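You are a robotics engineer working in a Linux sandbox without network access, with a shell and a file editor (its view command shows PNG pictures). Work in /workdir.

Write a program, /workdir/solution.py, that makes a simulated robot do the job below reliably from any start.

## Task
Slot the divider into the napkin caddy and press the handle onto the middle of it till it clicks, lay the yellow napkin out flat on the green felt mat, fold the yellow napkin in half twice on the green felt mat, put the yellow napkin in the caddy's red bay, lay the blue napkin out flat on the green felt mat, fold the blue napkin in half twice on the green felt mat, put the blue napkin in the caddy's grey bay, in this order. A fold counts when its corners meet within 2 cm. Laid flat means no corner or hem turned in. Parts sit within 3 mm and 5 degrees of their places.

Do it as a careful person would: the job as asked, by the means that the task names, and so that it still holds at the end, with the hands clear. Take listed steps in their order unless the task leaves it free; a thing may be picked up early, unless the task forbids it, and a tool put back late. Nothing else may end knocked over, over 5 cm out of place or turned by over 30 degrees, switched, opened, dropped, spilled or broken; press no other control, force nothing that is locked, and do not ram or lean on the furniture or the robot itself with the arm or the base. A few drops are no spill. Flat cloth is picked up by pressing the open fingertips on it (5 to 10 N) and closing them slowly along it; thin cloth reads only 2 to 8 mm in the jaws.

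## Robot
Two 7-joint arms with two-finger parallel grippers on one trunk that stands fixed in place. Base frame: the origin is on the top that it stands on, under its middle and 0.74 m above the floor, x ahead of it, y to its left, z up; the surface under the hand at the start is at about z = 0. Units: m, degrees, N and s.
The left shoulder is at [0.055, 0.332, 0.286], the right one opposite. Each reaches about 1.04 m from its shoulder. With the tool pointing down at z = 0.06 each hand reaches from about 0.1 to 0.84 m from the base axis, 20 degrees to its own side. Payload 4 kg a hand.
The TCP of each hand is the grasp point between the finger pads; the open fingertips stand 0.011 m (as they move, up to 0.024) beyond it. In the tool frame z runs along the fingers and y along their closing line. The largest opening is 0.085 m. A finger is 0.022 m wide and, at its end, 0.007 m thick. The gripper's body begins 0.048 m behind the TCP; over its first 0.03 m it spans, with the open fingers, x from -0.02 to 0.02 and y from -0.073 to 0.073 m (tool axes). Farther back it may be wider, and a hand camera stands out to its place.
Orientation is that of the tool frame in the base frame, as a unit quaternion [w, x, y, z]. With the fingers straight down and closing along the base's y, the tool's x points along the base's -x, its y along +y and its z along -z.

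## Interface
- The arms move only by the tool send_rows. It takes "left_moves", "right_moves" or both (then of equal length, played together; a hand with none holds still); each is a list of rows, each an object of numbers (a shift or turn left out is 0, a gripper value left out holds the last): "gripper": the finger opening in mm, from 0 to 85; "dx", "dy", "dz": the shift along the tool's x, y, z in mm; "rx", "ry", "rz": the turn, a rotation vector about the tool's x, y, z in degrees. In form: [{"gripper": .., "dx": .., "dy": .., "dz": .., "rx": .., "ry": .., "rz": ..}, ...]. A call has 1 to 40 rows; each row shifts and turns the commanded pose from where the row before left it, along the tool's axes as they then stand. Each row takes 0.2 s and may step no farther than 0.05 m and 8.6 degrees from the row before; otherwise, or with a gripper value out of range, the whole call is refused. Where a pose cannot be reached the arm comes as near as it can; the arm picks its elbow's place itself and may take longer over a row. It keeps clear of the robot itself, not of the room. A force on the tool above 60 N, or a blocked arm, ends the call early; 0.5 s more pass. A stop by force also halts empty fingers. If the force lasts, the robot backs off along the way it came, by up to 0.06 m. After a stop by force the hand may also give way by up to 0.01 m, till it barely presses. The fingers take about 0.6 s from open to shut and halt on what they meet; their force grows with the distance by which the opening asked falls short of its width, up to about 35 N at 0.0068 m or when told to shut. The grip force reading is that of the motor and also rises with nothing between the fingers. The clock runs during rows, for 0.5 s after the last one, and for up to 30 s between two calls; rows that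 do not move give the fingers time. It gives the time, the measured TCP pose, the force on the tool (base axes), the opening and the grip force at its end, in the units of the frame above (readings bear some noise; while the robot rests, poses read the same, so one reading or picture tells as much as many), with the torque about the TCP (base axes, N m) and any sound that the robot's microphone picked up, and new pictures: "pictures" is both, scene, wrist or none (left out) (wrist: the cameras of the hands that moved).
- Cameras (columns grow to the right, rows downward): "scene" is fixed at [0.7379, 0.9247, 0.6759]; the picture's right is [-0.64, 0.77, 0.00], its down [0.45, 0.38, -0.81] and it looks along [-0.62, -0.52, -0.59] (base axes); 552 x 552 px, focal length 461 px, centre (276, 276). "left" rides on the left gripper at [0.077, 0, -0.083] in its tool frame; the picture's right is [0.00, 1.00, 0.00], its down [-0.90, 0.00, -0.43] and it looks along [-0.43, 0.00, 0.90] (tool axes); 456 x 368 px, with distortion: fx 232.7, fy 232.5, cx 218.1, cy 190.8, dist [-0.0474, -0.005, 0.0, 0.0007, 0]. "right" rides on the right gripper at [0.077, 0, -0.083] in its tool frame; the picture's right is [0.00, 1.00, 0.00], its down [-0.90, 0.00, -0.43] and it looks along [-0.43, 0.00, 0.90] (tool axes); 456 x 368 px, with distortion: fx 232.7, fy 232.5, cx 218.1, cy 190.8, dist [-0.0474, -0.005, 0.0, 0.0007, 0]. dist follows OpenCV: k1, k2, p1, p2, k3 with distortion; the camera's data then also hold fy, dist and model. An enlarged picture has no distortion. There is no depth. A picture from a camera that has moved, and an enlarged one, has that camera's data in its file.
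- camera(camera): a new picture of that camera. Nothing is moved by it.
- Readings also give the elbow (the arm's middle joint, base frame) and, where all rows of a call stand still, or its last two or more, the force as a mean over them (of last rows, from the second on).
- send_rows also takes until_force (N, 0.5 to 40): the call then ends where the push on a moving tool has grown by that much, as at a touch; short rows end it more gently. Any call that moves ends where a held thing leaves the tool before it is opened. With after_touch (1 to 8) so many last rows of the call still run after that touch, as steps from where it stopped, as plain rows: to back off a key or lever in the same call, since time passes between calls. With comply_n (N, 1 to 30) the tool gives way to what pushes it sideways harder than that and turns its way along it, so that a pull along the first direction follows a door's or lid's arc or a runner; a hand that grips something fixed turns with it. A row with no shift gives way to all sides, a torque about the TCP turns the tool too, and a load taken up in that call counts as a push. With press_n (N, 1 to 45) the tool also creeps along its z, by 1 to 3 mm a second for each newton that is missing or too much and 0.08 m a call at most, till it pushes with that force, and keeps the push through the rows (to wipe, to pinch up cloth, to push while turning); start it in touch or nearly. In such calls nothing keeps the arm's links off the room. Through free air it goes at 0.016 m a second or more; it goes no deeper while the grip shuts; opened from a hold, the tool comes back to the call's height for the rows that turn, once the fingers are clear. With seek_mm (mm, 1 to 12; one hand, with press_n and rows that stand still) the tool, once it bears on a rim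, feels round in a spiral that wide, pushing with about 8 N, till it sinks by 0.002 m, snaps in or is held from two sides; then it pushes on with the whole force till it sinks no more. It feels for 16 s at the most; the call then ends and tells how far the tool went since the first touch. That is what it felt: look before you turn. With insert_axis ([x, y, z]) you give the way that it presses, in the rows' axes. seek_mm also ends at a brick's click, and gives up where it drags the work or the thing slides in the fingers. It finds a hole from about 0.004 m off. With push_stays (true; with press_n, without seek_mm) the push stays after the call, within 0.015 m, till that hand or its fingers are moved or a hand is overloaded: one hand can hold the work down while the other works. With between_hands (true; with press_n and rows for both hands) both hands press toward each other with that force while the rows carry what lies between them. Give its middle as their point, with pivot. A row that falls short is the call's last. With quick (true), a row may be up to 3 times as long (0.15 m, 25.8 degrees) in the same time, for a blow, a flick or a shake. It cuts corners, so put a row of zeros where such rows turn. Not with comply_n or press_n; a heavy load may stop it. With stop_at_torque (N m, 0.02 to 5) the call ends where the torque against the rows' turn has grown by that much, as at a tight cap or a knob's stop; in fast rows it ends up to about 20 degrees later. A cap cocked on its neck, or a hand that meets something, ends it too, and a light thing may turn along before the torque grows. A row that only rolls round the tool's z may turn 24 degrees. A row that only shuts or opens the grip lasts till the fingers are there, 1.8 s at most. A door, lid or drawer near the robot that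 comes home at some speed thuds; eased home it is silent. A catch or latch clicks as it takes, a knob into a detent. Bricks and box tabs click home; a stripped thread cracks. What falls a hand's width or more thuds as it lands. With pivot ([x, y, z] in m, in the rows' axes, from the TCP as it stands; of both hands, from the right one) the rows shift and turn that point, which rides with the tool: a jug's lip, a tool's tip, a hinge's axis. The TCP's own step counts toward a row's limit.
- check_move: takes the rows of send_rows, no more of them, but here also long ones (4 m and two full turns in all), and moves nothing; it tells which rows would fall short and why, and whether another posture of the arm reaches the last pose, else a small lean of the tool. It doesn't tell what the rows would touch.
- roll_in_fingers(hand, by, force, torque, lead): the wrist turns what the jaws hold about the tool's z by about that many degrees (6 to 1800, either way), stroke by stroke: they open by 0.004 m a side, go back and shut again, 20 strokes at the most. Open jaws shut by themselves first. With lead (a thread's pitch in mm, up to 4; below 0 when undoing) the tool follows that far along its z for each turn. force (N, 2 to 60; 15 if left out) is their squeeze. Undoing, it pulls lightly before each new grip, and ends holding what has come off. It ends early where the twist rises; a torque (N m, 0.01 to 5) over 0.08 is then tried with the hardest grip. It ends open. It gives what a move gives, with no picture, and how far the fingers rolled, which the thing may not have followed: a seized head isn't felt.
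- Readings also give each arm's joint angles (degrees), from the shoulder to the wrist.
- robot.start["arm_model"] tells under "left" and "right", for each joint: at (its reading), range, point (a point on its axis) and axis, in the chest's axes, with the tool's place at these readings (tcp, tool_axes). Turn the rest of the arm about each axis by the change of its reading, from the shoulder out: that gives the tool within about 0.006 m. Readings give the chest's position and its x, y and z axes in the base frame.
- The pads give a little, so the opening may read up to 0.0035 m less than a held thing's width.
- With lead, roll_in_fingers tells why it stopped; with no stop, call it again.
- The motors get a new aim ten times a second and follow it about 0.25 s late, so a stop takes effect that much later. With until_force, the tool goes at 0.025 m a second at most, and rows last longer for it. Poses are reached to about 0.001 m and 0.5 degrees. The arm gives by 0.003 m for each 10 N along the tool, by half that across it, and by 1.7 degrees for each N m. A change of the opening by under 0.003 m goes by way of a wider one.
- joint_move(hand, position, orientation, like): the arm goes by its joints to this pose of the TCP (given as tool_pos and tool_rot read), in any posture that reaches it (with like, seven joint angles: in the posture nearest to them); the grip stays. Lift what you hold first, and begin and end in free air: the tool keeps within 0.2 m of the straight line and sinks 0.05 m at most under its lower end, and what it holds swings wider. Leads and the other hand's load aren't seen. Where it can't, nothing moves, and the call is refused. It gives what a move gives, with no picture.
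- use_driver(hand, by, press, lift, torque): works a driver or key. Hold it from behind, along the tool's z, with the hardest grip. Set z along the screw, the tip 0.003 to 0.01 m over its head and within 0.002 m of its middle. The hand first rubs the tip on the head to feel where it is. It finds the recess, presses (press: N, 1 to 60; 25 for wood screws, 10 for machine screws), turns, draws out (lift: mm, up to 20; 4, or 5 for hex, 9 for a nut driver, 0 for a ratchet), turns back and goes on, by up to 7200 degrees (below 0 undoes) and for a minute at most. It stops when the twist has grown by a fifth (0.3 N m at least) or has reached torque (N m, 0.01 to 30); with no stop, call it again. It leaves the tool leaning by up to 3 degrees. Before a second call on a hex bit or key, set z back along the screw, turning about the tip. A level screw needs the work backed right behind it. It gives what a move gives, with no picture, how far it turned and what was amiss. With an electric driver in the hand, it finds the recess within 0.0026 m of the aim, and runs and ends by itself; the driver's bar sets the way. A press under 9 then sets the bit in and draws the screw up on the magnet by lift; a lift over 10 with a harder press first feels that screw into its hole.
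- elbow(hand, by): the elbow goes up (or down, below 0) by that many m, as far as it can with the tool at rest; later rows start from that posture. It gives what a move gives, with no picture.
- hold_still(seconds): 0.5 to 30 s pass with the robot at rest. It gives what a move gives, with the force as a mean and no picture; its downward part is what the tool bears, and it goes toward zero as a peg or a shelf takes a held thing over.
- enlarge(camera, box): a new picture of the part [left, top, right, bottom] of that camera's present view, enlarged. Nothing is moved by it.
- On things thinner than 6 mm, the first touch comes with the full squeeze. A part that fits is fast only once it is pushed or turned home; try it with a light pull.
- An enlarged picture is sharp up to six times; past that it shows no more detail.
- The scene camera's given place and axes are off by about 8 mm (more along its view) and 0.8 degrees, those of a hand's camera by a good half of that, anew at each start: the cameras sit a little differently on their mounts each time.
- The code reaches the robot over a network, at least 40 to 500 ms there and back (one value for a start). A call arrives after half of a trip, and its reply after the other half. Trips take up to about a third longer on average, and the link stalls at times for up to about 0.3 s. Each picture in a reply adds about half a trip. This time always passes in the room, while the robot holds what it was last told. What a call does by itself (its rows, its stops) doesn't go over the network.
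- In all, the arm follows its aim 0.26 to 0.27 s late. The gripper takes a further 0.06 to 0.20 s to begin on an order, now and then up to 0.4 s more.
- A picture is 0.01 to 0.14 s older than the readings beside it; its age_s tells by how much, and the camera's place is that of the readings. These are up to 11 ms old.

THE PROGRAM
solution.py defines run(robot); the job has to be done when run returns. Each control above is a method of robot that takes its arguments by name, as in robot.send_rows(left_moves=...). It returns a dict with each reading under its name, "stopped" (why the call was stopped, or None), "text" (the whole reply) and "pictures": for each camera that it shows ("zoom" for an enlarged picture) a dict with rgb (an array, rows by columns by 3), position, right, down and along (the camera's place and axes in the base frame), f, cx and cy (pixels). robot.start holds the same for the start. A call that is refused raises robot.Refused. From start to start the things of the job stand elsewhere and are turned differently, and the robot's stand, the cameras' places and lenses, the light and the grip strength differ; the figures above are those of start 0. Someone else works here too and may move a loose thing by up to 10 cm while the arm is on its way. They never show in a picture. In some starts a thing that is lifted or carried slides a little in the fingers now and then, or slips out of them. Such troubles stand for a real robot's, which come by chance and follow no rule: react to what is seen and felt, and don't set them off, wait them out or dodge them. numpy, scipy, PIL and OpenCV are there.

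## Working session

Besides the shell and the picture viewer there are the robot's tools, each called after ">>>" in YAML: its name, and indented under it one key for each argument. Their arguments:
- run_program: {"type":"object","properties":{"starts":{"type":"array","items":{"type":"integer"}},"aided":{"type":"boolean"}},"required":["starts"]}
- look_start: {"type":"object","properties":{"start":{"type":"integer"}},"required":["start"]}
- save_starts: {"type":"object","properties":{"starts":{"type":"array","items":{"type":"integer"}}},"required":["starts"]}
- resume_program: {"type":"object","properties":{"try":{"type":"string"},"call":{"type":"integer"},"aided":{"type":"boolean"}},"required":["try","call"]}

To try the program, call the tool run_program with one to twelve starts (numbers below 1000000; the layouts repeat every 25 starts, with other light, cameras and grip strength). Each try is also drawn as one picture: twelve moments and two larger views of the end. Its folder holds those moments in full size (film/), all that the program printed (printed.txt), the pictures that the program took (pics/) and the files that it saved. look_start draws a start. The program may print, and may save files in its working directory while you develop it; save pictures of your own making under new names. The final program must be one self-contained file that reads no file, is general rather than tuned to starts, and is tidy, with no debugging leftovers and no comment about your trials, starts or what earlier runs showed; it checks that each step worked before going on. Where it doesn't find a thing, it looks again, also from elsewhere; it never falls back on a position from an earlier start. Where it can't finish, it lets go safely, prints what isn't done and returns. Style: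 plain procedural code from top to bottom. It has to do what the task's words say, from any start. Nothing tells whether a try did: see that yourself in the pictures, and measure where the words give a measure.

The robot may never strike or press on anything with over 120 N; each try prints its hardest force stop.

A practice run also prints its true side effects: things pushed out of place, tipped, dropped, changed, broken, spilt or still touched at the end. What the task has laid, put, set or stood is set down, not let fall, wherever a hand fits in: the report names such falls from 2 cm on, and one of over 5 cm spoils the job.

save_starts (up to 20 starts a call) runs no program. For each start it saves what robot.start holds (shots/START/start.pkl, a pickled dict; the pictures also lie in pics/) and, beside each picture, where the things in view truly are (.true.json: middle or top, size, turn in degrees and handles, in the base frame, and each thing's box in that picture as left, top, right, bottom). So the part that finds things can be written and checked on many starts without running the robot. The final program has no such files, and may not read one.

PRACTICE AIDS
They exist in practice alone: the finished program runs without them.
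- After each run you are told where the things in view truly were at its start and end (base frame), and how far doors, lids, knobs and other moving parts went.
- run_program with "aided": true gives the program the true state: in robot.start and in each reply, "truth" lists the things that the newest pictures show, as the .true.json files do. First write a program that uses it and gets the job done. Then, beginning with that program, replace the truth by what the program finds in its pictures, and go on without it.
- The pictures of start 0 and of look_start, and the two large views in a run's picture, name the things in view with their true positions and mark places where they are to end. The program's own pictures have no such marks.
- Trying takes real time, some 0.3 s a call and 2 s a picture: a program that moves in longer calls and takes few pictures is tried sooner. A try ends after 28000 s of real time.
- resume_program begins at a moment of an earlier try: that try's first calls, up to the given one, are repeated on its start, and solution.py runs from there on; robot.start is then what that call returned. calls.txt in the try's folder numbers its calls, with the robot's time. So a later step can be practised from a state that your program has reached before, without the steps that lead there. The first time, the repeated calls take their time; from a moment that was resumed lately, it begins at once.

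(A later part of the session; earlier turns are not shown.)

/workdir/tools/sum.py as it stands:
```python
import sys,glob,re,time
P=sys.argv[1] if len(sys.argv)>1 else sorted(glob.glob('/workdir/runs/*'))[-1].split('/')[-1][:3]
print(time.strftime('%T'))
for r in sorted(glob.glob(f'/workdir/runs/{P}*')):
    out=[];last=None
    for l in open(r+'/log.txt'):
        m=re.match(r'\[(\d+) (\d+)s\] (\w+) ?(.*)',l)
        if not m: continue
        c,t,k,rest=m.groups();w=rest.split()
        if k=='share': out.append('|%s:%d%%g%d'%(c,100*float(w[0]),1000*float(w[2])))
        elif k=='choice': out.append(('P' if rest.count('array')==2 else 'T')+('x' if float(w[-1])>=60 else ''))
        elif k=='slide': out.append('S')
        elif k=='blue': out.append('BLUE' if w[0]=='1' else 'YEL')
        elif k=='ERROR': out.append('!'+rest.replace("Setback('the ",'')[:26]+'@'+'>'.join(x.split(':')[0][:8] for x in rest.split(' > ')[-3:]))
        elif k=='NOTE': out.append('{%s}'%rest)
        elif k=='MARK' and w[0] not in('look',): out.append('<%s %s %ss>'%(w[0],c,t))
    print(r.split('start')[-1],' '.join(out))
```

>>> run_program:
  starts: [400,401,403,404,405,408,411,413,416,419,421,422]
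  aided: true

```text
start 400: the program ran to its end; ended at 649 s after 230 calls; force stops 0; side effects: none; picture: runs/050_start400/film.png
truly, at the start (base frame, m): napkin caddy middle [0.174, 0.669, 0.02], turned -87.0 degrees; caddy divider middle [0.259, 0.673, 0.044], turned -87.0 degrees; caddy handle middle [0.084, 0.664, 0.017], turned -77.0 degrees; yellow napkin middle [0.369, 0.111, 0.013], its own corners [[0.335, 0.021, 0.001], [0.419, 0.082, 0.001], [0.322, 0.215, 0.004], [0.301, 0.093, 0.001]], 34% lying open; green felt mat top [0.25, 0.375, 0.003], turned 90.0 degrees; caddy's red bay top [0.084, 0.664, 0.006], turned -87.0 degrees; blue napkin middle [0.113, 0.09, 0.017], its own corners [[0.11, 0.062, 0.001], [0.029, 0.131, 0.016], [0.061, 0.197, 0.007], [0.239, 0.081, 0.001]], 37% lying open; caddy's grey bay top [0.265, 0.674, 0.006], turned -87.0 degrees; teal sock middle [0.27, -0.11, 0.004], its own corners (two of the hem, then the upper outer ends) [[0.413, -0.142, 0.005], [0.276, -0.044, 0.005], [0.119, -0.122, 0.006], [0.147, -0.172, 0.007]], the middle of its top edge [0.299, -0.114, 0.001], 100% lying open; teal sock middle [0.27, -0.215, 0.004], its own corners (two of the hem, then the upper outer ends) [[0.413, -0.247, 0.005], [0.276, -0.149, 0.005], [0.119, -0.227, 0.006], [0.147, -0.277, 0.007]], the middle of its top edge [0.299, -0.219, 0.001], 100% lying open
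truly, at the end (base frame, m): napkin caddy middle [0.174, 0.669, 0.02], turned -87.0 degrees; caddy divider middle [0.174, 0.669, 0.041], turned 93.0 degrees; caddy handle middle [0.174, 0.669, 0.077], turned -87.0 degrees; yellow napkin middle [0.339, 0.375, 0.004], its own corners [[0.474, 0.517, 0.001], [0.48, 0.244, 0.005], [0.205, 0.232, 0.009], [0.205, 0.5, 0.016]], 100% lying open; green felt mat top [0.25, 0.375, 0.003], turned 90.0 degrees; caddy's red bay top [0.084, 0.664, 0.006], turned -87.0 degrees; blue napkin middle [0.113, 0.09, 0.017], its own corners [[0.11, 0.062, 0.001], [0.029, 0.131, 0.016], [0.061, 0.197, 0.007], [0.239, 0.081, 0.001]], 37% lying open; caddy's grey bay top [0.265, 0.674, 0.006], turned -87.0 degrees; teal sock middle [0.27, -0.11, 0.004], its own corners (two of the hem, then the upper outer ends) [[0.413, -0.142, 0.005], [0.276, -0.044, 0.005], [0.119, -0.122, 0.006], [0.147, -0.172, 0.007]], the middle of its top edge [0.299, -0.114, 0.001], 100% lying open; teal sock middle [0.27, -0.215, 0.004], its own corners (two of the hem, then the upper outer ends) [[0.413, -0.247, 0.005], [0.276, -0.149, 0.005], [0.119, -0.227, 0.006], [0.147, -0.277, 0.007]], the middle of its top edge [0.299, -0.219, 0.001], 100% lying open
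Setback: no clear way for the arms
Setback: no clear way for the arms
Setback: no clear way for the arms
Setback: stopped in row 4 (right hand): the held thing left the tool; the commanded pose is now the measured one
Setback: no clear way for the arms

start 401: the program ran to its end; ended at 699 s after 270 calls; force stops 0; side effects: none; picture: runs/050_start401/film.png
truly, at the start (base frame, m): napkin caddy middle [0.131, 0.664, 0.02], turned -84.0 degrees; caddy divider middle [0.215, 0.674, 0.044], turned -84.0 degrees; caddy handle middle [0.041, 0.655, 0.017], turned -74.0 degrees; yellow napkin middle [0.398, 0.154, 0.018], its own corners [[0.379, 0.054, 0.001], [0.441, 0.123, 0.001], [0.346, 0.256, 0.007], [0.353, 0.126, 0.001]], 31% lying open; green felt mat top [0.25, 0.375, 0.003], turned 90.0 degrees; caddy's red bay top [0.041, 0.654, 0.006], turned -84.0 degrees; blue napkin middle [0.13, 0.07, 0.017], its own corners [[0.137, 0.017, 0.001], [0.049, 0.093, 0.01], [0.035, 0.152, 0.002], [0.24, 0.125, 0.001]], 39% lying open; caddy's grey bay top [0.221, 0.674, 0.006], turned -84.0 degrees; teal sock middle [0.27, -0.11, 0.004], its own corners (two of the hem, then the upper outer ends) [[0.413, -0.142, 0.005], [0.276, -0.044, 0.005], [0.119, -0.122, 0.006], [0.147, -0.172, 0.007]], the middle of its top edge [0.299, -0.114, 0.001], 100% lying open; teal sock middle [0.27, -0.215, 0.004], its own corners (two of the hem, then the upper outer ends) [[0.413, -0.247, 0.005], [0.276, -0.149, 0.005], [0.119, -0.227, 0.006], [0.147, -0.277, 0.007]], the middle of its top edge [0.299, -0.219, 0.001], 100% lying open
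truly, at the end (base frame, m): napkin caddy middle [0.131, 0.665, 0.02], turned -84.0 degrees; caddy divider middle [0.13, 0.664, 0.041], turned -84.0 degrees; caddy handle middle [0.13, 0.664, 0.077], turned -84.0 degrees; yellow napkin middle [0.3, 0.431, 0.011], its own corners [[0.41, 0.411, 0.014], [0.34, 0.411, 0.005], [0.375, 0.46, 0.006], [0.331, 0.363, 0.005]], 31% lying open; green felt mat top [0.25, 0.375, 0.003], turned 90.0 degrees; caddy's red bay top [0.04, 0.655, 0.006], turned -84.0 degrees; blue napkin middle [0.13, 0.07, 0.017], its own corners [[0.137, 0.017, 0.001], [0.049, 0.093, 0.01], [0.035, 0.152, 0.002], [0.24, 0.125, 0.001]], 39% lying open; caddy's grey bay top [0.221, 0.674, 0.006], turned -84.0 degrees; teal sock middle [0.27, -0.11, 0.004], its own corners (two of the hem, then the upper outer ends) [[0.413, -0.142, 0.005], [0.276, -0.044, 0.005], [0.119, -0.122, 0.006], [0.147, -0.172, 0.007]], the middle of its top edge [0.299, -0.114, 0.001], 100% lying open; teal sock middle [0.27, -0.215, 0.004], its own corners (two of the hem, then the upper outer ends) [[0.413, -0.247, 0.005], [0.276, -0.149, 0.005], [0.119, -0.227, 0.006], [0.147, -0.277, 0.007]], the middle of its top edge [0.299, -0.219, 0.001], 100% lying open
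Setback: stopped in row 3 (left hand): the held thing left the tool; the commanded pose is now the measured one

start 403: the program did not end by itself; ended at 298 s after 126 calls; force stops 0; side effects: the physics blew up; yellow napkin is still touched; pressed on the robot itself with the arm or base; pressed on table with the arm or base; pressed on white table with the arm or base; picture: runs/050_start403/film.png
truly, at the start (base frame, m): napkin caddy middle [0.216, 0.725, 0.02], turned 90.0 degrees; caddy divider middle [0.131, 0.726, 0.044], turned 90.0 degrees; caddy handle middle [0.306, 0.725, 0.017], turned 100.0 degrees; yellow napkin middle [0.381, 0.18, 0.02], its own corners [[0.356, 0.071, 0.001], [0.432, 0.139, 0.002], [0.328, 0.29, 0.006], [0.326, 0.157, 0.001]], 28% lying open; green felt mat top [0.25, 0.425, 0.003], turned 90.0 degrees; caddy's red bay top [0.307, 0.725, 0.006], turned 90.0 degrees; blue napkin middle [0.108, 0.119, 0.017], its own corners [[0.115, 0.084, 0.01], [0.019, 0.133, 0.009], [0.034, 0.212, 0.003], [0.212, 0.145, 0.001]], 37% lying open; caddy's grey bay top [0.126, 0.726, 0.006], turned 90.0 degrees; teal sock middle [0.27, -0.06, 0.004], its own corners (two of the hem, then the upper outer ends) [[0.413, -0.092, 0.005], [0.276, 0.006, 0.005], [0.119, -0.072, 0.006], [0.147, -0.122, 0.007]], the middle of its top edge [0.299, -0.064, 0.001], 100% lying open; teal sock middle [0.27, -0.165, 0.004], its own corners (two of the hem, then the upper outer ends) [[0.413, -0.197, 0.005], [0.276, -0.099, 0.005], [0.119, -0.177, 0.006], [0.147, -0.227, 0.007]], the middle of its top edge [0.299, -0.169, 0.001], 100% lying open

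start 404: the program ran to its end; ended at 656 s after 283 calls; force stops 0; side effects: none; picture: runs/050_start404/film.png
truly, at the start (base frame, m): napkin caddy middle [0.16, 0.679, 0.02], turned 91.0 degrees; caddy divider middle [0.075, 0.677, 0.044], turned 91.0 degrees; caddy handle middle [0.25, 0.68, 0.017], turned 101.0 degrees; yellow napkin middle [0.388, 0.102, 0.017], its own corners [[0.371, 0.003, 0.002], [0.428, 0.071, 0.001], [0.337, 0.21, 0.007], [0.329, 0.079, 0.001]], 30% lying open; green felt mat top [0.25, 0.375, 0.003], turned 90.0 degrees; caddy's red bay top [0.251, 0.68, 0.006], turned 91.0 degrees; blue napkin middle [0.15, 0.084, 0.017], its own corners [[0.162, 0.036, 0.001], [0.067, 0.104, 0.007], [0.095, 0.207, 0.005], [0.259, 0.091, 0.001]], 38% lying open; caddy's grey bay top [0.069, 0.677, 0.006], turned 91.0 degrees; teal sock middle [0.27, -0.11, 0.004], its own corners (two of the hem, then the upper outer ends) [[0.413, -0.142, 0.005], [0.276, -0.044, 0.005], [0.119, -0.122, 0.006], [0.147, -0.172, 0.007]], the middle of its top edge [0.299, -0.114, 0.001], 100% lying open; teal sock middle [0.27, -0.215, 0.004], its own corners (two of the hem, then the upper outer ends) [[0.413, -0.247, 0.005], [0.276, -0.149, 0.005], [0.119, -0.227, 0.006], [0.147, -0.277, 0.007]], the middle of its top edge [0.299, -0.219, 0.001], 100% lying open
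truly, at the end (base frame, m): napkin caddy middle [0.161, 0.679, 0.02], turned 91.0 degrees; caddy divider middle [0.161, 0.678, 0.041], turned 91.0 degrees; caddy handle middle [0.161, 0.678, 0.077], turned -89.0 degrees; yellow napkin middle [0.323, 0.381, 0.01], its own corners [[0.324, 0.36, 0.004], [0.315, 0.454, 0.011], [0.442, 0.293, 0.031], [0.253, 0.233, 0.016]], 58% lying open; green felt mat top [0.25, 0.375, 0.003], turned 90.0 degrees; caddy's red bay top [0.251, 0.68, 0.006], turned 91.0 degrees; blue napkin middle [0.15, 0.084, 0.017], its own corners [[0.162, 0.036, 0.001], [0.067, 0.104, 0.007], [0.095, 0.207, 0.005], [0.259, 0.091, 0.001]], 38% lying open; caddy's grey bay top [0.07, 0.677, 0.006], turned 91.0 degrees; teal sock middle [0.27, -0.11, 0.004], its own corners (two of the hem, then the upper outer ends) [[0.413, -0.142, 0.005], [0.276, -0.044, 0.005], [0.119, -0.122, 0.006], [0.147, -0.172, 0.007]], the middle of its top edge [0.299, -0.114, 0.001], 100% lying open; teal sock middle [0.27, -0.215, 0.004], its own corners (two of the hem, then the upper outer ends) [[0.413, -0.247, 0.005], [0.276, -0.149, 0.005], [0.119, -0.227, 0.006], [0.147, -0.277, 0.007]], the middle of its top edge [0.299, -0.219, 0.001], 100% lying open

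start 405: the program ran to its end; ended at 665 s after 242 calls; force stops 0; side effects: none; picture: runs/050_start405/film.png
truly, at the start (base frame, m): napkin caddy middle [0.213, 0.721, 0.02], turned 91.0 degrees; caddy divider middle [0.128, 0.719, 0.044], turned 91.0 degrees; caddy handle middle [0.303, 0.722, 0.017], turned 101.0 degrees; yellow napkin middle [0.325, 0.15, 0.016], its own corners [[0.305, 0.053, 0.001], [0.35, 0.122, 0.001], [0.27, 0.259, 0.005], [0.267, 0.125, 0.001]], 30% lying open; green felt mat top [0.2, 0.425, 0.003], turned 90.0 degrees; caddy's red bay top [0.304, 0.722, 0.006], turned 91.0 degrees; blue napkin middle [0.069, 0.118, 0.018], its own corners [[0.088, 0.096, 0.01], [-0.014, 0.076, 0.029], [-0.027, 0.206, 0.001], [0.171, 0.178, 0.001]], 37% lying open; caddy's grey bay top [0.122, 0.719, 0.006], turned 91.0 degrees; teal sock middle [0.22, -0.06, 0.004], its own corners (two of the hem, then the upper outer ends) [[0.363, -0.092, 0.005], [0.226, 0.006, 0.005], [0.069, -0.072, 0.006], [0.097, -0.122, 0.007]], the middle of its top edge [0.249, -0.064, 0.001], 100% lying open; teal sock middle [0.22, -0.165, 0.004], its own corners (two of the hem, then the upper outer ends) [[0.363, -0.197, 0.005], [0.226, -0.099, 0.005], [0.069, -0.177, 0.006], [0.097, -0.227, 0.007]], the middle of its top edge [0.249, -0.169, 0.001], 100% lying open
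truly, at the end (base frame, m): napkin caddy middle [0.213, 0.721, 0.02], turned 91.0 degrees; caddy divider middle [0.213, 0.721, 0.041], turned 91.0 degrees; caddy handle middle [0.213, 0.721, 0.077], turned -89.0 degrees; yellow napkin middle [0.303, 0.399, 0.005], its own corners [[0.412, 0.25, 0.016], [0.155, 0.297, 0.017], [0.196, 0.561, 0.004], [0.42, 0.5, 0.002]], 91% lying open; green felt mat top [0.2, 0.425, 0.003], turned 90.0 degrees; caddy's red bay top [0.304, 0.722, 0.006], turned 91.0 degrees; blue napkin middle [0.069, 0.118, 0.018], its own corners [[0.088, 0.096, 0.01], [-0.014, 0.076, 0.029], [-0.027, 0.206, 0.001], [0.171, 0.178, 0.001]], 37% lying open; caddy's grey bay top [0.122, 0.719, 0.006], turned 91.0 degrees; teal sock middle [0.22, -0.06, 0.004], its own corners (two of the hem, then the upper outer ends) [[0.363, -0.092, 0.005], [0.226, 0.006, 0.005], [0.069, -0.072, 0.006], [0.097, -0.122, 0.007]], the middle of its top edge [0.249, -0.064, 0.001], 100% lying open; teal sock middle [0.22, -0.165, 0.004], its own corners (two of the hem, then the upper outer ends) [[0.363, -0.197, 0.005], [0.226, -0.099, 0.005], [0.069, -0.177, 0.006], [0.097, -0.227, 0.007]], the middle of its top edge [0.249, -0.169, 0.001], 100% lying open

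start 408: the program ran to its end; ended at 722 s after 302 calls; force stops 0; side effects: none; picture: runs/050_start408/film.png
truly, at the start (base frame, m): napkin caddy middle [0.253, 0.674, 0.02], turned 91.0 degrees; caddy divider middle [0.168, 0.672, 0.044], turned 91.0 degrees; caddy handle middle [0.343, 0.676, 0.017], turned 101.0 degrees; yellow napkin middle [0.348, 0.108, 0.014], its own corners [[0.34, 0.005, 0.001], [0.413, 0.085, 0.001], [0.273, 0.205, 0.011], [0.293, 0.067, 0.001]], 35% lying open; green felt mat top [0.25, 0.375, 0.003], turned 90.0 degrees; caddy's red bay top [0.344, 0.676, 0.006], turned 91.0 degrees; blue napkin middle [0.126, 0.089, 0.016], its own corners [[0.138, 0.056, 0.001], [0.039, 0.107, 0.007], [0.041, 0.185, 0.016], [0.238, 0.124, 0.001]], 38% lying open; caddy's grey bay top [0.162, 0.672, 0.006], turned 91.0 degrees; teal sock middle [0.27, -0.11, 0.004], its own corners (two of the hem, then the upper outer ends) [[0.413, -0.142, 0.005], [0.276, -0.044, 0.005], [0.119, -0.122, 0.006], [0.147, -0.172, 0.007]], the middle of its top edge [0.299, -0.114, 0.001], 100% lying open; teal sock middle [0.27, -0.215, 0.004], its own corners (two of the hem, then the upper outer ends) [[0.413, -0.247, 0.005], [0.276, -0.149, 0.005], [0.119, -0.227, 0.006], [0.147, -0.277, 0.007]], the middle of its top edge [0.299, -0.219, 0.001], 100% lying open
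truly, at the end (base frame, m): napkin caddy middle [0.253, 0.674, 0.02], turned 91.0 degrees; caddy divider middle [0.253, 0.675, 0.041], turned 91.0 degrees; caddy handle middle [0.253, 0.675, 0.077], turned -89.0 degrees; yellow napkin middle [0.305, 0.44, 0.018], its own corners [[0.369, 0.423, 0.004], [0.362, 0.467, 0.014], [0.353, 0.372, 0.01], [0.346, 0.426, 0.009]], 23% lying open; green felt mat top [0.25, 0.375, 0.003], turned 90.0 degrees; caddy's red bay top [0.343, 0.676, 0.006], turned 91.0 degrees; blue napkin middle [0.126, 0.089, 0.016], its own corners [[0.138, 0.056, 0.001], [0.039, 0.107, 0.007], [0.041, 0.185, 0.016], [0.24, 0.128, 0.001]], 38% lying open; caddy's grey bay top [0.162, 0.672, 0.006], turned 91.0 degrees; teal sock middle [0.27, -0.11, 0.004], its own corners (two of the hem, then the upper outer ends) [[0.413, -0.142, 0.005], [0.276, -0.044, 0.005], [0.119, -0.122, 0.006], [0.147, -0.172, 0.007]], the middle of its top edge [0.299, -0.114, 0.001], 100% lying open; teal sock middle [0.27, -0.215, 0.004], its own corners (two of the hem, then the upper outer ends) [[0.413, -0.247, 0.005], [0.276, -0.149, 0.005], [0.119, -0.227, 0.006], [0.147, -0.277, 0.007]], the middle of its top edge [0.299, -0.219, 0.001], 100% lying open
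Setback: the left hand has no cloth
Setback while letting go: stopped in row 4 (left hand): the held thing left the tool; the commanded pose is now the measured one
Setback: the left hand has no cloth
Setback while letting go: stopped in row 4 (left hand): the held thing left the tool; the commanded pose is now the measured one
Setback: the right hand has no cloth
Setback while letting go: stopped in row 3 (right hand): the held thing left the tool; the commanded pose is now the measured one

start 411: the program ran to its end; ended at 652 s after 250 calls; force stops 0; side effects: none; picture: runs/050_start411/film.png
truly, at the start (base frame, m): napkin caddy middle [0.173, 0.718, 0.02], turned 89.0 degrees; caddy divider middle [0.088, 0.719, 0.044], turned 89.0 degrees; caddy handle middle [0.263, 0.717, 0.017], turned 99.0 degrees; yellow napkin middle [0.334, 0.181, 0.016], its own corners [[0.375, 0.086, 0.001], [0.403, 0.187, 0.001], [0.222, 0.253, 0.007], [0.315, 0.1, 0.001]], 32% lying open; green felt mat top [0.2, 0.425, 0.003], turned 90.0 degrees; caddy's red bay top [0.264, 0.717, 0.006], turned 89.0 degrees; blue napkin middle [0.049, 0.144, 0.017], its own corners [[0.051, 0.111, 0.003], [-0.05, 0.148, 0.029], [0.002, 0.274, 0.001], [0.162, 0.17, 0.001]], 39% lying open; caddy's grey bay top [0.082, 0.719, 0.006], turned 89.0 degrees; teal sock middle [0.22, -0.06, 0.004], its own corners (two of the hem, then the upper outer ends) [[0.363, -0.092, 0.005], [0.226, 0.006, 0.005], [0.069, -0.072, 0.006], [0.097, -0.122, 0.007]], the middle of its top edge [0.249, -0.064, 0.001], 100% lying open; teal sock middle [0.22, -0.165, 0.004], its own corners (two of the hem, then the upper outer ends) [[0.363, -0.197, 0.005], [0.226, -0.099, 0.005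], [0.069, -0.177, 0.006], [0.097, -0.227, 0.007]], the middle of its top edge [0.249, -0.169, 0.001], 100% lying open
truly, at the end (base frame, m): napkin caddy middle [0.173, 0.718, 0.02], turned 89.0 degrees; caddy divider middle [0.173, 0.718, 0.041], turned 89.0 degrees; caddy handle middle [0.173, 0.718, 0.077], turned -91.0 degrees; yellow napkin middle [0.262, 0.411, 0.01], its own corners [[0.378, 0.392, 0.004], [0.292, 0.581, 0.012], [0.355, 0.335, 0.015], [0.151, 0.274, 0.03]], 48% lying open; green felt mat top [0.2, 0.425, 0.003], turned 90.0 degrees; caddy's red bay top [0.264, 0.717, 0.006], turned 89.0 degrees; blue napkin middle [0.049, 0.144, 0.017], its own corners [[0.051, 0.111, 0.003], [-0.05, 0.148, 0.029], [0.002, 0.274, 0.001], [0.162, 0.17, 0.001]], 39% lying open; caddy's grey bay top [0.082, 0.719, 0.006], turned 89.0 degrees; teal sock middle [0.22, -0.06, 0.004], its own corners (two of the hem, then the upper outer ends) [[0.363, -0.092, 0.005], [0.226, 0.006, 0.005], [0.069, -0.072, 0.006], [0.097, -0.122, 0.007]], the middle of its top edge [0.249, -0.064, 0.001], 100% lying open; teal sock middle [0.22, -0.165, 0.004], its own corners (two of the hem, then the upper outer ends) [[0.363, -0.197, 0.005], [0.226, -0.099, 0.005], [0.069, -0.177, 0.006], [0.097, -0.227, 0.007]], the middle of its top edge [0.249, -0.169, 0.001], 100% lying open
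Setback: the left hand has no cloth
Setback while letting go: stopped in row 3 (left hand): the held thing left the tool; the commanded pose is now the measured one

start 413: the program ran to its end; ended at 657 s after 257 calls; force stops 0; side effects: none; picture: runs/050_start413/film.png
truly, at the start (base frame, m): napkin caddy middle [0.215, 0.676, 0.02], turned 89.0 degrees; caddy divider middle [0.13, 0.677, 0.044], turned 89.0 degrees; caddy handle middle [0.305, 0.675, 0.017], turned 99.0 degrees; yellow napkin middle [0.362, 0.095, 0.017], its own corners [[0.347, 0.001, 0.003], [0.403, 0.069, 0.001], [0.3, 0.187, 0.005], [0.307, 0.047, 0.001]], 28% lying open; green felt mat top [0.25, 0.375, 0.003], turned 90.0 degrees; caddy's red bay top [0.305, 0.675, 0.006], turned 89.0 degrees; blue napkin middle [0.129, 0.114, 0.015], its own corners [[0.131, 0.057, 0.001], [0.037, 0.125, 0.001], [0.091, 0.262, 0.004], [0.218, 0.125, 0.001]], 41% lying open; caddy's grey bay top [0.124, 0.677, 0.006], turned 89.0 degrees; teal sock middle [0.27, -0.11, 0.004], its own corners (two of the hem, then the upper outer ends) [[0.413, -0.142, 0.005], [0.276, -0.044, 0.005], [0.119, -0.122, 0.006], [0.147, -0.172, 0.007]], the middle of its top edge [0.299, -0.114, 0.001], 100% lying open; teal sock middle [0.27, -0.215, 0.004], its own corners (two of the hem, then the upper outer ends) [[0.413, -0.247, 0.005], [0.276, -0.149, 0.005], [0.119, -0.227, 0.006], [0.147, -0.277, 0.007]], the middle of its top edge [0.299, -0.219, 0.001], 100% lying open
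truly, at the end (base frame, m): napkin caddy middle [0.215, 0.676, 0.02], turned 89.0 degrees; caddy divider middle [0.215, 0.676, 0.041], turned -91.0 degrees; caddy handle middle [0.215, 0.676, 0.077], turned -90.0 degrees; yellow napkin middle [0.271, 0.363, 0.008], its own corners [[0.361, 0.37, 0.004], [0.304, 0.185, 0.001], [0.404, 0.419, 0.004], [0.153, 0.51, 0.005]], 56% lying open; green felt mat top [0.25, 0.375, 0.003], turned 90.0 degrees; caddy's red bay top [0.305, 0.675, 0.006], turned 89.0 degrees; blue napkin middle [0.13, 0.114, 0.014], its own corners [[0.131, 0.057, 0.001], [0.037, 0.125, 0.001], [0.091, 0.263, 0.004], [0.218, 0.125, 0.001]], 41% lying open; caddy's grey bay top [0.124, 0.677, 0.006], turned 89.0 degrees; teal sock middle [0.27, -0.11, 0.004], its own corners (two of the hem, then the upper outer ends) [[0.413, -0.142, 0.005], [0.276, -0.044, 0.005], [0.119, -0.122, 0.006], [0.147, -0.172, 0.007]], the middle of its top edge [0.299, -0.114, 0.001], 100% lying open; teal sock middle [0.27, -0.215, 0.004], its own corners (two of the hem, then the upper outer ends) [[0.413, -0.247, 0.005], [0.276, -0.149, 0.005], [0.119, -0.227, 0.006], [0.147, -0.277, 0.007]], the middle of its top edge [0.299, -0.219, 0.001], 100% lying open
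Setback: stopped in row 24 (left hand): the held thing left the tool; the commanded pose is now the measured one
Setback: the right hand has no cloth
Setback: the right hand has no cloth
Setback: the right hand has no cloth

start 416: the program ran to its end; ended at 670 s after 245 calls; force stops 0; side effects: none; picture: runs/050_start416/film.png
truly, at the start (base frame, m): napkin caddy middle [0.214, 0.732, 0.02], turned 92.0 degrees; caddy divider middle [0.129, 0.728, 0.044], turned 92.0 degrees; caddy handle middle [0.304, 0.735, 0.017], turned 102.0 degrees; yellow napkin middle [0.355, 0.188, 0.02], its own corners [[0.348, 0.092, 0.001], [0.389, 0.167, 0.001], [0.298, 0.295, 0.006], [0.302, 0.163, 0.001]], 28% lying open; green felt mat top [0.2, 0.425, 0.003], turned 90.0 degrees; caddy's red bay top [0.304, 0.735, 0.006], turned 92.0 degrees; blue napkin middle [0.05, 0.134, 0.016], its own corners [[0.041, 0.103, 0.006], [-0.016, 0.195, 0.001], [0.003, 0.248, 0.001], [0.139, 0.153, 0.001]], 36% lying open; caddy's grey bay top [0.123, 0.728, 0.006], turned 92.0 degrees; teal sock middle [0.22, -0.06, 0.004], its own corners (two of the hem, then the upper outer ends) [[0.363, -0.092, 0.005], [0.226, 0.006, 0.005], [0.069, -0.072, 0.006], [0.097, -0.122, 0.007]], the middle of its top edge [0.249, -0.064, 0.001], 100% lying open; teal sock middle [0.22, -0.165, 0.004], its own corners (two of the hem, then the upper outer ends) [[0.363, -0.197, 0.005], [0.226, -0.099, 0.005], [0.069, -0.177, 0.006], [0.097, -0.227, 0.007]], the middle of its top edge [0.249, -0.169, 0.001], 100% lying open
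truly, at the end (base frame, m): napkin caddy middle [0.214, 0.732, 0.02], turned 92.0 degrees; caddy divider middle [0.214, 0.732, 0.041], turned 92.0 degrees; caddy handle middle [0.214, 0.732, 0.077], turned -88.0 degrees; yellow napkin middle [0.302, 0.435, 0.015], its own corners [[0.196, 0.308, 0.016], [0.307, 0.425, 0.046], [0.272, 0.475, 0.019], [0.375, 0.34, 0.004]], 36% lying open; green felt mat top [0.2, 0.425, 0.003], turned 90.0 degrees; caddy's red bay top [0.304, 0.735, 0.006], turned 92.0 degrees; blue napkin middle [0.05, 0.134, 0.016], its own corners [[0.041, 0.103, 0.006], [-0.016, 0.195, 0.001], [0.003, 0.248, 0.001], [0.139, 0.153, 0.001]], 36% lying open; caddy's grey bay top [0.123, 0.728, 0.006], turned 92.0 degrees; teal sock middle [0.22, -0.06, 0.004], its own corners (two of the hem, then the upper outer ends) [[0.363, -0.092, 0.005], [0.226, 0.006, 0.005], [0.069, -0.072, 0.006], [0.097, -0.122, 0.007]], the middle of its top edge [0.249, -0.064, 0.001], 100% lying open; teal sock middle [0.22, -0.165, 0.004], its own corners (two of the hem, then the upper outer ends) [[0.363, -0.197, 0.005], [0.226, -0.099, 0.005], [0.069, -0.177, 0.006], [0.097, -0.227, 0.007]], the middle of its top edge [0.249, -0.169, 0.001], 100% lying open

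start 419: the program ran to its end; ended at 643 s after 242 calls; force stops 0; side effects: none; picture: runs/050_start419/film.png
truly, at the start (base frame, m): napkin caddy middle [0.18, 0.725, 0.02], turned 94.0 degrees; caddy divider middle [0.095, 0.72, 0.044], turned 94.0 degrees; caddy handle middle [0.269, 0.731, 0.017], turned 104.0 degrees; yellow napkin middle [0.334, 0.145, 0.018], its own corners [[0.347, 0.042, 0.001], [0.384, 0.124, 0.001], [0.259, 0.236, 0.004], [0.288, 0.112, 0.001]], 32% lying open; green felt mat top [0.2, 0.425, 0.003], turned 90.0 degrees; caddy's red bay top [0.27, 0.731, 0.006], turned 94.0 degrees; blue napkin middle [0.054, 0.13, 0.017], its own corners [[0.047, 0.086, 0.004], [-0.024, 0.167, 0.014], [-0.01, 0.245, 0.001], [0.138, 0.134, 0.002]], 36% lying open; caddy's grey bay top [0.089, 0.719, 0.006], turned 94.0 degrees; teal sock middle [0.22, -0.06, 0.004], its own corners (two of the hem, then the upper outer ends) [[0.363, -0.092, 0.005], [0.226, 0.006, 0.005], [0.069, -0.072, 0.006], [0.097, -0.122, 0.007]], the middle of its top edge [0.249, -0.064, 0.001], 100% lying open; teal sock middle [0.22, -0.165, 0.004], its own corners (two of the hem, then the upper outer ends) [[0.363, -0.197, 0.005], [0.226, -0.099, 0.005], [0.069, -0.177, 0.006], [0.097, -0.227, 0.007]], the middle of its top edge [0.249, -0.169, 0.001], 100% lying open
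truly, at the end (base frame, m): napkin caddy middle [0.18, 0.725, 0.02], turned 94.0 degrees; caddy divider middle [0.18, 0.724, 0.041], turned 94.0 degrees; caddy handle middle [0.18, 0.724, 0.077], turned -86.0 degrees; yellow napkin middle [0.357, 0.364, 0.008], its own corners [[0.432, 0.526, 0.007], [0.26, 0.469, 0.004], [0.299, 0.2, 0.001], [0.347, 0.316, 0.011]], 62% lying open; green felt mat top [0.2, 0.425, 0.003], turned 90.0 degrees; caddy's red bay top [0.27, 0.73, 0.006], turned 94.0 degrees; blue napkin middle [0.054, 0.13, 0.017], its own corners [[0.047, 0.086, 0.004], [-0.024, 0.167, 0.014], [-0.01, 0.245, 0.001], [0.138, 0.134, 0.002]], 36% lying open; caddy's grey bay top [0.089, 0.719, 0.006], turned 94.0 degrees; teal sock middle [0.22, -0.06, 0.004], its own corners (two of the hem, then the upper outer ends) [[0.363, -0.092, 0.005], [0.226, 0.006, 0.005], [0.069, -0.072, 0.006], [0.097, -0.122, 0.007]], the middle of its top edge [0.249, -0.064, 0.001], 100% lying open; teal sock middle [0.22, -0.165, 0.004], its own corners (two of the hem, then the upper outer ends) [[0.363, -0.197, 0.005], [0.226, -0.099, 0.005], [0.069, -0.177, 0.006], [0.097, -0.227, 0.007]], the middle of its top edge [0.249, -0.169, 0.001], 100% lying open
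Setback: the left hand has no cloth

start 421: the program ran to its end; ended at 649 s after 259 calls; force stops 0; side effects: none; picture: runs/050_start421/film.png
truly, at the start (base frame, m): napkin caddy middle [0.238, 0.724, 0.02], turned 91.0 degrees; caddy divider middle [0.153, 0.722, 0.044], turned 91.0 degrees; caddy handle middle [0.328, 0.725, 0.017], turned 101.0 degrees; yellow napkin middle [0.391, 0.218, 0.02], its own corners [[0.366, 0.123, 0.001], [0.416, 0.196, 0.001], [0.331, 0.312, 0.006], [0.36, 0.178, 0.001]], 26% lying open; green felt mat top [0.25, 0.425, 0.003], turned 90.0 degrees; caddy's red bay top [0.328, 0.725, 0.006], turned 91.0 degrees; blue napkin middle [0.153, 0.113, 0.017], its own corners [[0.162, 0.085, 0.004], [0.069, 0.114, 0.029], [0.079, 0.203, 0.001], [0.251, 0.147, 0.001]], 33% lying open; caddy's grey bay top [0.147, 0.722, 0.006], turned 91.0 degrees; teal sock middle [0.27, -0.06, 0.004], its own corners (two of the hem, then the upper outer ends) [[0.413, -0.092, 0.005], [0.276, 0.006, 0.005], [0.119, -0.072, 0.006], [0.147, -0.122, 0.007]], the middle of its top edge [0.299, -0.064, 0.001], 100% lying open; teal sock middle [0.27, -0.165, 0.004], its own corners (two of the hem, then the upper outer ends) [[0.413, -0.197, 0.005], [0.276, -0.099, 0.005], [0.119, -0.177, 0.006], [0.147, -0.227, 0.007]], the middle of its top edge [0.299, -0.169, 0.001], 100% lying open
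truly, at the end (base frame, m): napkin caddy middle [0.238, 0.724, 0.02], turned 91.0 degrees; caddy divider middle [0.238, 0.724, 0.041], turned 91.0 degrees; caddy handle middle [0.238, 0.724, 0.077], turned -89.0 degrees; yellow napkin middle [0.337, 0.455, 0.014], its own corners [[0.269, 0.332, 0.01], [0.314, 0.577, 0.021], [0.369, 0.33, 0.004], [0.312, 0.549, 0.005]], 35% lying open; green felt mat top [0.25, 0.425, 0.003], turned 90.0 degrees; caddy's red bay top [0.328, 0.725, 0.006], turned 91.0 degrees; blue napkin middle [0.153, 0.113, 0.017], its own corners [[0.162, 0.085, 0.004], [0.069, 0.114, 0.029], [0.079, 0.203, 0.001], [0.253, 0.141, 0.001]], 33% lying open; caddy's grey bay top [0.147, 0.722, 0.006], turned 91.0 degrees; teal sock middle [0.27, -0.06, 0.004], its own corners (two of the hem, then the upper outer ends) [[0.413, -0.092, 0.005], [0.276, 0.006, 0.005], [0.119, -0.072, 0.006], [0.147, -0.122, 0.007]], the middle of its top edge [0.299, -0.064, 0.001], 100% lying open; teal sock middle [0.27, -0.165, 0.004], its own corners (two of the hem, then the upper outer ends) [[0.413, -0.197, 0.005], [0.276, -0.099, 0.005], [0.119, -0.177, 0.006], [0.147, -0.227, 0.007]], the middle of its top edge [0.299, -0.169, 0.001], 100% lying open
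Setback: the right hand has no cloth
Setback: stopped in row 3 (left hand): the held thing left the tool; the commanded pose is now the measured one

start 422: the program ran to its end; ended at 672 s after 267 calls; force stops 0; side effects: none; picture: runs/050_start422/film.png
truly, at the start (base frame, m): napkin caddy middle [0.171, 0.723, 0.02], turned 90.0 degrees; caddy divider middle [0.086, 0.723, 0.044], turned 90.0 degrees; caddy handle middle [0.261, 0.723, 0.017], turned 100.0 degrees; yellow napkin middle [0.316, 0.193, 0.02], its own corners [[0.322, 0.101, 0.001], [0.343, 0.192, 0.006], [0.232, 0.282, 0.006], [0.284, 0.13, 0.001]], 29% lying open; green felt mat top [0.2, 0.425, 0.003], turned 90.0 degrees; caddy's red bay top [0.262, 0.723, 0.006], turned 90.0 degrees; blue napkin middle [0.102, 0.104, 0.015], its own corners [[0.112, 0.046, 0.001], [0.019, 0.137, 0.006], [0.027, 0.21, 0.006], [0.207, 0.11, 0.001]], 41% lying open; caddy's grey bay top [0.081, 0.723, 0.006], turned 90.0 degrees; teal sock middle [0.22, -0.06, 0.004], its own corners (two of the hem, then the upper outer ends) [[0.363, -0.092, 0.005], [0.226, 0.006, 0.005], [0.069, -0.072, 0.006], [0.097, -0.122, 0.007]], the middle of its top edge [0.249, -0.064, 0.001], 100% lying open; teal sock middle [0.22, -0.165, 0.004], its own corners (two of the hem, then the upper outer ends) [[0.363, -0.197, 0.005], [0.226, -0.099, 0.005], [0.069, -0.177, 0.006], [0.097, -0.227, 0.007]], the middle of its top edge [0.249, -0.169, 0.001], 100% lying open
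truly, at the end (base frame, m): napkin caddy middle [0.171, 0.722, 0.02], turned 90.0 degrees; caddy divider middle [0.172, 0.722, 0.041], turned 90.0 degrees; caddy handle middle [0.172, 0.722, 0.077], turned -90.0 degrees; yellow napkin middle [0.298, 0.381, 0.006], its own corners [[0.166, 0.251, 0.008], [0.419, 0.251, 0.001], [0.434, 0.505, 0.0], [0.175, 0.482, 0.005]], 88% lying open; green felt mat top [0.2, 0.425, 0.003], turned 90.0 degrees; caddy's red bay top [0.262, 0.722, 0.006], turned 90.0 degrees; blue napkin middle [0.102, 0.104, 0.015], its own corners [[0.112, 0.046, 0.001], [0.019, 0.137, 0.006], [0.027, 0.21, 0.006], [0.207, 0.11, 0.001]], 41% lying open; caddy's grey bay top [0.081, 0.722, 0.006], turned 90.0 degrees; teal sock middle [0.22, -0.06, 0.004], its own corners (two of the hem, then the upper outer ends) [[0.363, -0.092, 0.005], [0.226, 0.006, 0.005], [0.069, -0.072, 0.006], [0.097, -0.122, 0.007]], the middle of its top edge [0.249, -0.064, 0.001], 100% lying open; teal sock middle [0.22, -0.165, 0.004], its own corners (two of the hem, then the upper outer ends) [[0.363, -0.197, 0.005], [0.226, -0.099, 0.005], [0.069, -0.177, 0.006], [0.097, -0.227, 0.007]], the middle of its top edge [0.249, -0.169, 0.001], 100% lying open
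Setback: the right hand has no cloth
```

```bash
cd /workdir && python3 tools/sum.py
```

```text
20:22:15
400 <step0 21 57s> <step1 57 152s> <step2 79 205s> |85:32%g174 T |96:31%g201 T |107:33%g207 P |120:55%g158 Px P |134:56%g164 P |147:91%g17 S !Setback('no clear way for @smooth>slide>move |154:91%g18 S !Setback('no clear way for @smooth>slide>move |161:92%g17 S |172:88%g19 S !Setback('no clear way for @smooth>slide>move |181:88%g21 S |190:81%g40 P !Setback('stopped in row 4 @spread_b>move>play |201:75%g67 P |215:96%g10 S |223:100%g9 S !Setback('no clear way for @smooth>slide>move !TimeoutError() fold_and_st@attempt>advance>dev_look
401 <step0 21 48s> <step1 58 133s> <step2 80 176s> |86:29%g186 T |97:37%g209 P |110:56%g135 P |123:53%g164 P |138:50%g168 P |153:50%g154 P |166:39%g187 P |178:33%g218 T !Setback('stopped in row 3 @trail>move>play |187:35%g169 P |201:40%g167 P |214:45%g172 P |227:87%g29 S |235:99%g9 {F1@247 3 15} {rect 1 279 129 g5} {F2@259 131} {rect 2 171 137 g23} {rect 1 171 137 g23} |259:31%g155 T !TimeoutError() fold_and_st@attempt>advance>dev_look
403 <step0 21 47s> <step1 57 131s> <step2 79 172s> |84:24%g217 T |96:29%g214 P |109:51%g138 P |122:41%g178 P
404 <step0 21 47s> <step1 58 133s> <step2 80 174s> |85:27%g203 T |96:34%g204 P |109:38%g209 P |122:76%g68 S |131:94%g25 S |139:96%g21 S |147:98%g14 S |156:99%g15 S |166:100%g14 S |174:99%g14 S |182:100%g14 P |195:96%g18 S |203:101%g13 S |211:100%g14 S |219:101%g12 S |227:101%g13 S |236:102%g10 {F1@248 4 7} {rect 1 279 137 g6} {F2@260 108} {rect 2 160 143 g21} {rect 1 160 143 g21} |260:31%g162 T |271:30%g199 T !TimeoutError() fold_and_st@attempt>advance>dev_look
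405 <step0 21 53s> <step1 57 146s> <step2 79 192s> |84:28%g184 T |96:38%g148 P |109:61%g163 P |122:90%g22 S |130:99%g13 S |139:98%g10 S |147:99%g9 {F1@159 8 11} {rect 1 278 127 g4} {F2@171 157} {rect 2 178 135 g29} {rect 1 178 135 g29} |171:33%g145 T |182:35%g164 T |193:30%g181 T |204:36%g164 T |216:30%g205 P |229:54%g162 P !TimeoutError() fold_and_st@attempt>advance>dev_look
408 <step0 21 48s> <step1 57 130s> <step2 79 171s> |84:31%g176 T |95:38%g144 P |109:64%g156 P |122:90%g21 S |130:100%g5 {F1@142 5 8} {rect 1 278 132 g2} !left hand has no cloth') a@second_f>take_edg>check_ho !Setback('stopped in row 4 @Setback(>clear_ha>play {F2@152 279} {rect 2 273 132 g3} {rect 1 273 132 g3} !left hand has no cloth') a@second_f>take_edg>check_ho !Setback('stopped in row 4 @Setback(>clear_ha>play {F2@162 280} {rect 2 272 132 g5} {rect 1 272 132 g5} {F2@174 128} {rect 2 172 136 g28} {rect 1 172 136 g28} |174:32%g161 T |185:27%g213 T |196:38%g204 P |209:61%g132 P !right hand has no cloth') @spread_b>pinch>check_ho !Setback('stopped in row 3 @Setback(>clear_ha>play |221:59%g143 P |234:83%g32 S |242:95%g15 S |250:98%g15 S |260:98%g8 S |268:99%g10 {F1@279 12 28} {rect 1 277 134 g4} {F2@291 111} {rect 2 162 147 g23} {rect 1 162 147 g23} |291:31%g157 T !TimeoutError() fold_and_st@attempt>advance>dev_look
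411 <step0 20 47s> <step1 57 136s> <step2 79 179s> |84:30%g193 P |98:36%g175 T !left hand has no cloth') o@trail>pinch>check_ho !Setback('stopped in row 3 @Setback(>clear_ha>play |108:34%g192 P |122:59%g95 P |135:45%g183 P |149:90%g36 S |157:99%g7 {F1@168 7 7} {rect 1 277 128 g3} {F2@180 149} {rect 2 171 135 g28} {rect 1 171 135 g28} |180:31%g158 T |191:25%g207 T |202:37%g185 P |215:44%g115 T |226:28%g203 T |239:32%g187 T !TimeoutError() fold_and_st@attempt>advance>dev_look
413 <step0 20 48s> !Setback('stopped in row 24@turn_upr>travel>play <step1 75 175s> <step2 97 218s> |103:27%g184 T |115:62%g108 P !right hand has no cloth') @spread_b>pinch>check_ho |125:60%g105 P |138:61%g154 Px P |151:95%g13 S |159:98%g11 S |168:98%g4 S |176:98%g8 {F1@188 3 10} {rect 1 275 132 g3} {F2@200 146} {rect 2 166 131 g34} {rect 1 166 131 g34} |200:28%g199 T |211:34%g168 T |222:50%g118 P !right hand has no cloth') @spread_b>pinch>check_ho |233:48%g122 P !right hand has no cloth') @spread_b>pinch>check_ho |243:49%g116 P !TimeoutError() fold_and_st@attempt>advance>dev_look
416 <step0 21 56s> <step1 57 153s> <step2 79 202s> |84:27%g189 T |95:30%g151 P |109:44%g174 P |122:85%g42 S |130:100%g14 S |138:100%g15 S |146:101%g14 S |154:100%g15 S |162:100%g15 S |170:100%g15 S |179:101%g14 P |191:91%g17 S |199:101%g4 {F1@211 4 7} {rect 1 278 136 g5} {F2@223 117} {rect 2 161 140 g30} {rect 1 161 140 g30} |223:30%g195 T |234:22%g216 T !TimeoutError() fold_and_st@attempt>advance>dev_look
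419 <step0 21 51s> <step1 57 141s> <step2 79 186s> |84:30%g175 T |95:40%g155 P |108:71%g74 S |117:80%g71 S |125:84%g65 S |133:90%g58 S |141:94%g52 P !left hand has no cloth') o@spread_b>pinch>check_ho |149:94%g46 T |160:55%g154 P |173:57%g144 P |186:91%g16 S |194:98%g7 {F1@205 14 15} {rect 1 282 134 g13} {F2@217 123} {rect 2 168 144 g25} {rect 1 168 144 g25} |217:32%g150 T |228:47%g168 P !TimeoutError() fold_and_st@attempt>advance>dev_look
421 <step0 20 44s> <step1 56 128s> <step2 78 167s> |83:24%g209 T |95:40%g142 P !right hand has no cloth') @<lambda>>spread_b>check_ho |108:16%g250 T |119:22%g224 T |130:42%g128 P |144:59%g163 Px P |157:90%g21 S |165:99%g4 {F1@176 5 5} {rect 1 274 135 g3} {F2@188 173} {rect 2 180 135 g45} {rect 1 180 135 g45} |188:31%g201 T |199:32%g195 P |212:41%g155 P |226:56%g123 P |239:46%g137 T !Setback('stopped in row 3 @trail>move>play |248:45%g141 T !TimeoutError() fold_and_st@attempt>advance>dev_look
422 <step0 20 45s> <step1 57 132s> <step2 79 172s> |84:27%g198 T |95:40%g143 P |108:43%g131 P |122:63%g99 T |133:39%g171 P |147:66%g122 P |161:88%g26 S |169:99%g6 {F1@181 13 16} {rect 1 277 129 g7} {F2@193 138} {rect 2 168 138 g28} {rect 1 168 138 g28} |193:31%g190 T |204:26%g194 T |216:41%g196 P |230:57%g88 P !right hand has no cloth') @spread_b>pinch>check_ho |240:56%g95 P |254:50%g172 P !TimeoutError() fold_and_st@attempt>advance>dev_look
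```

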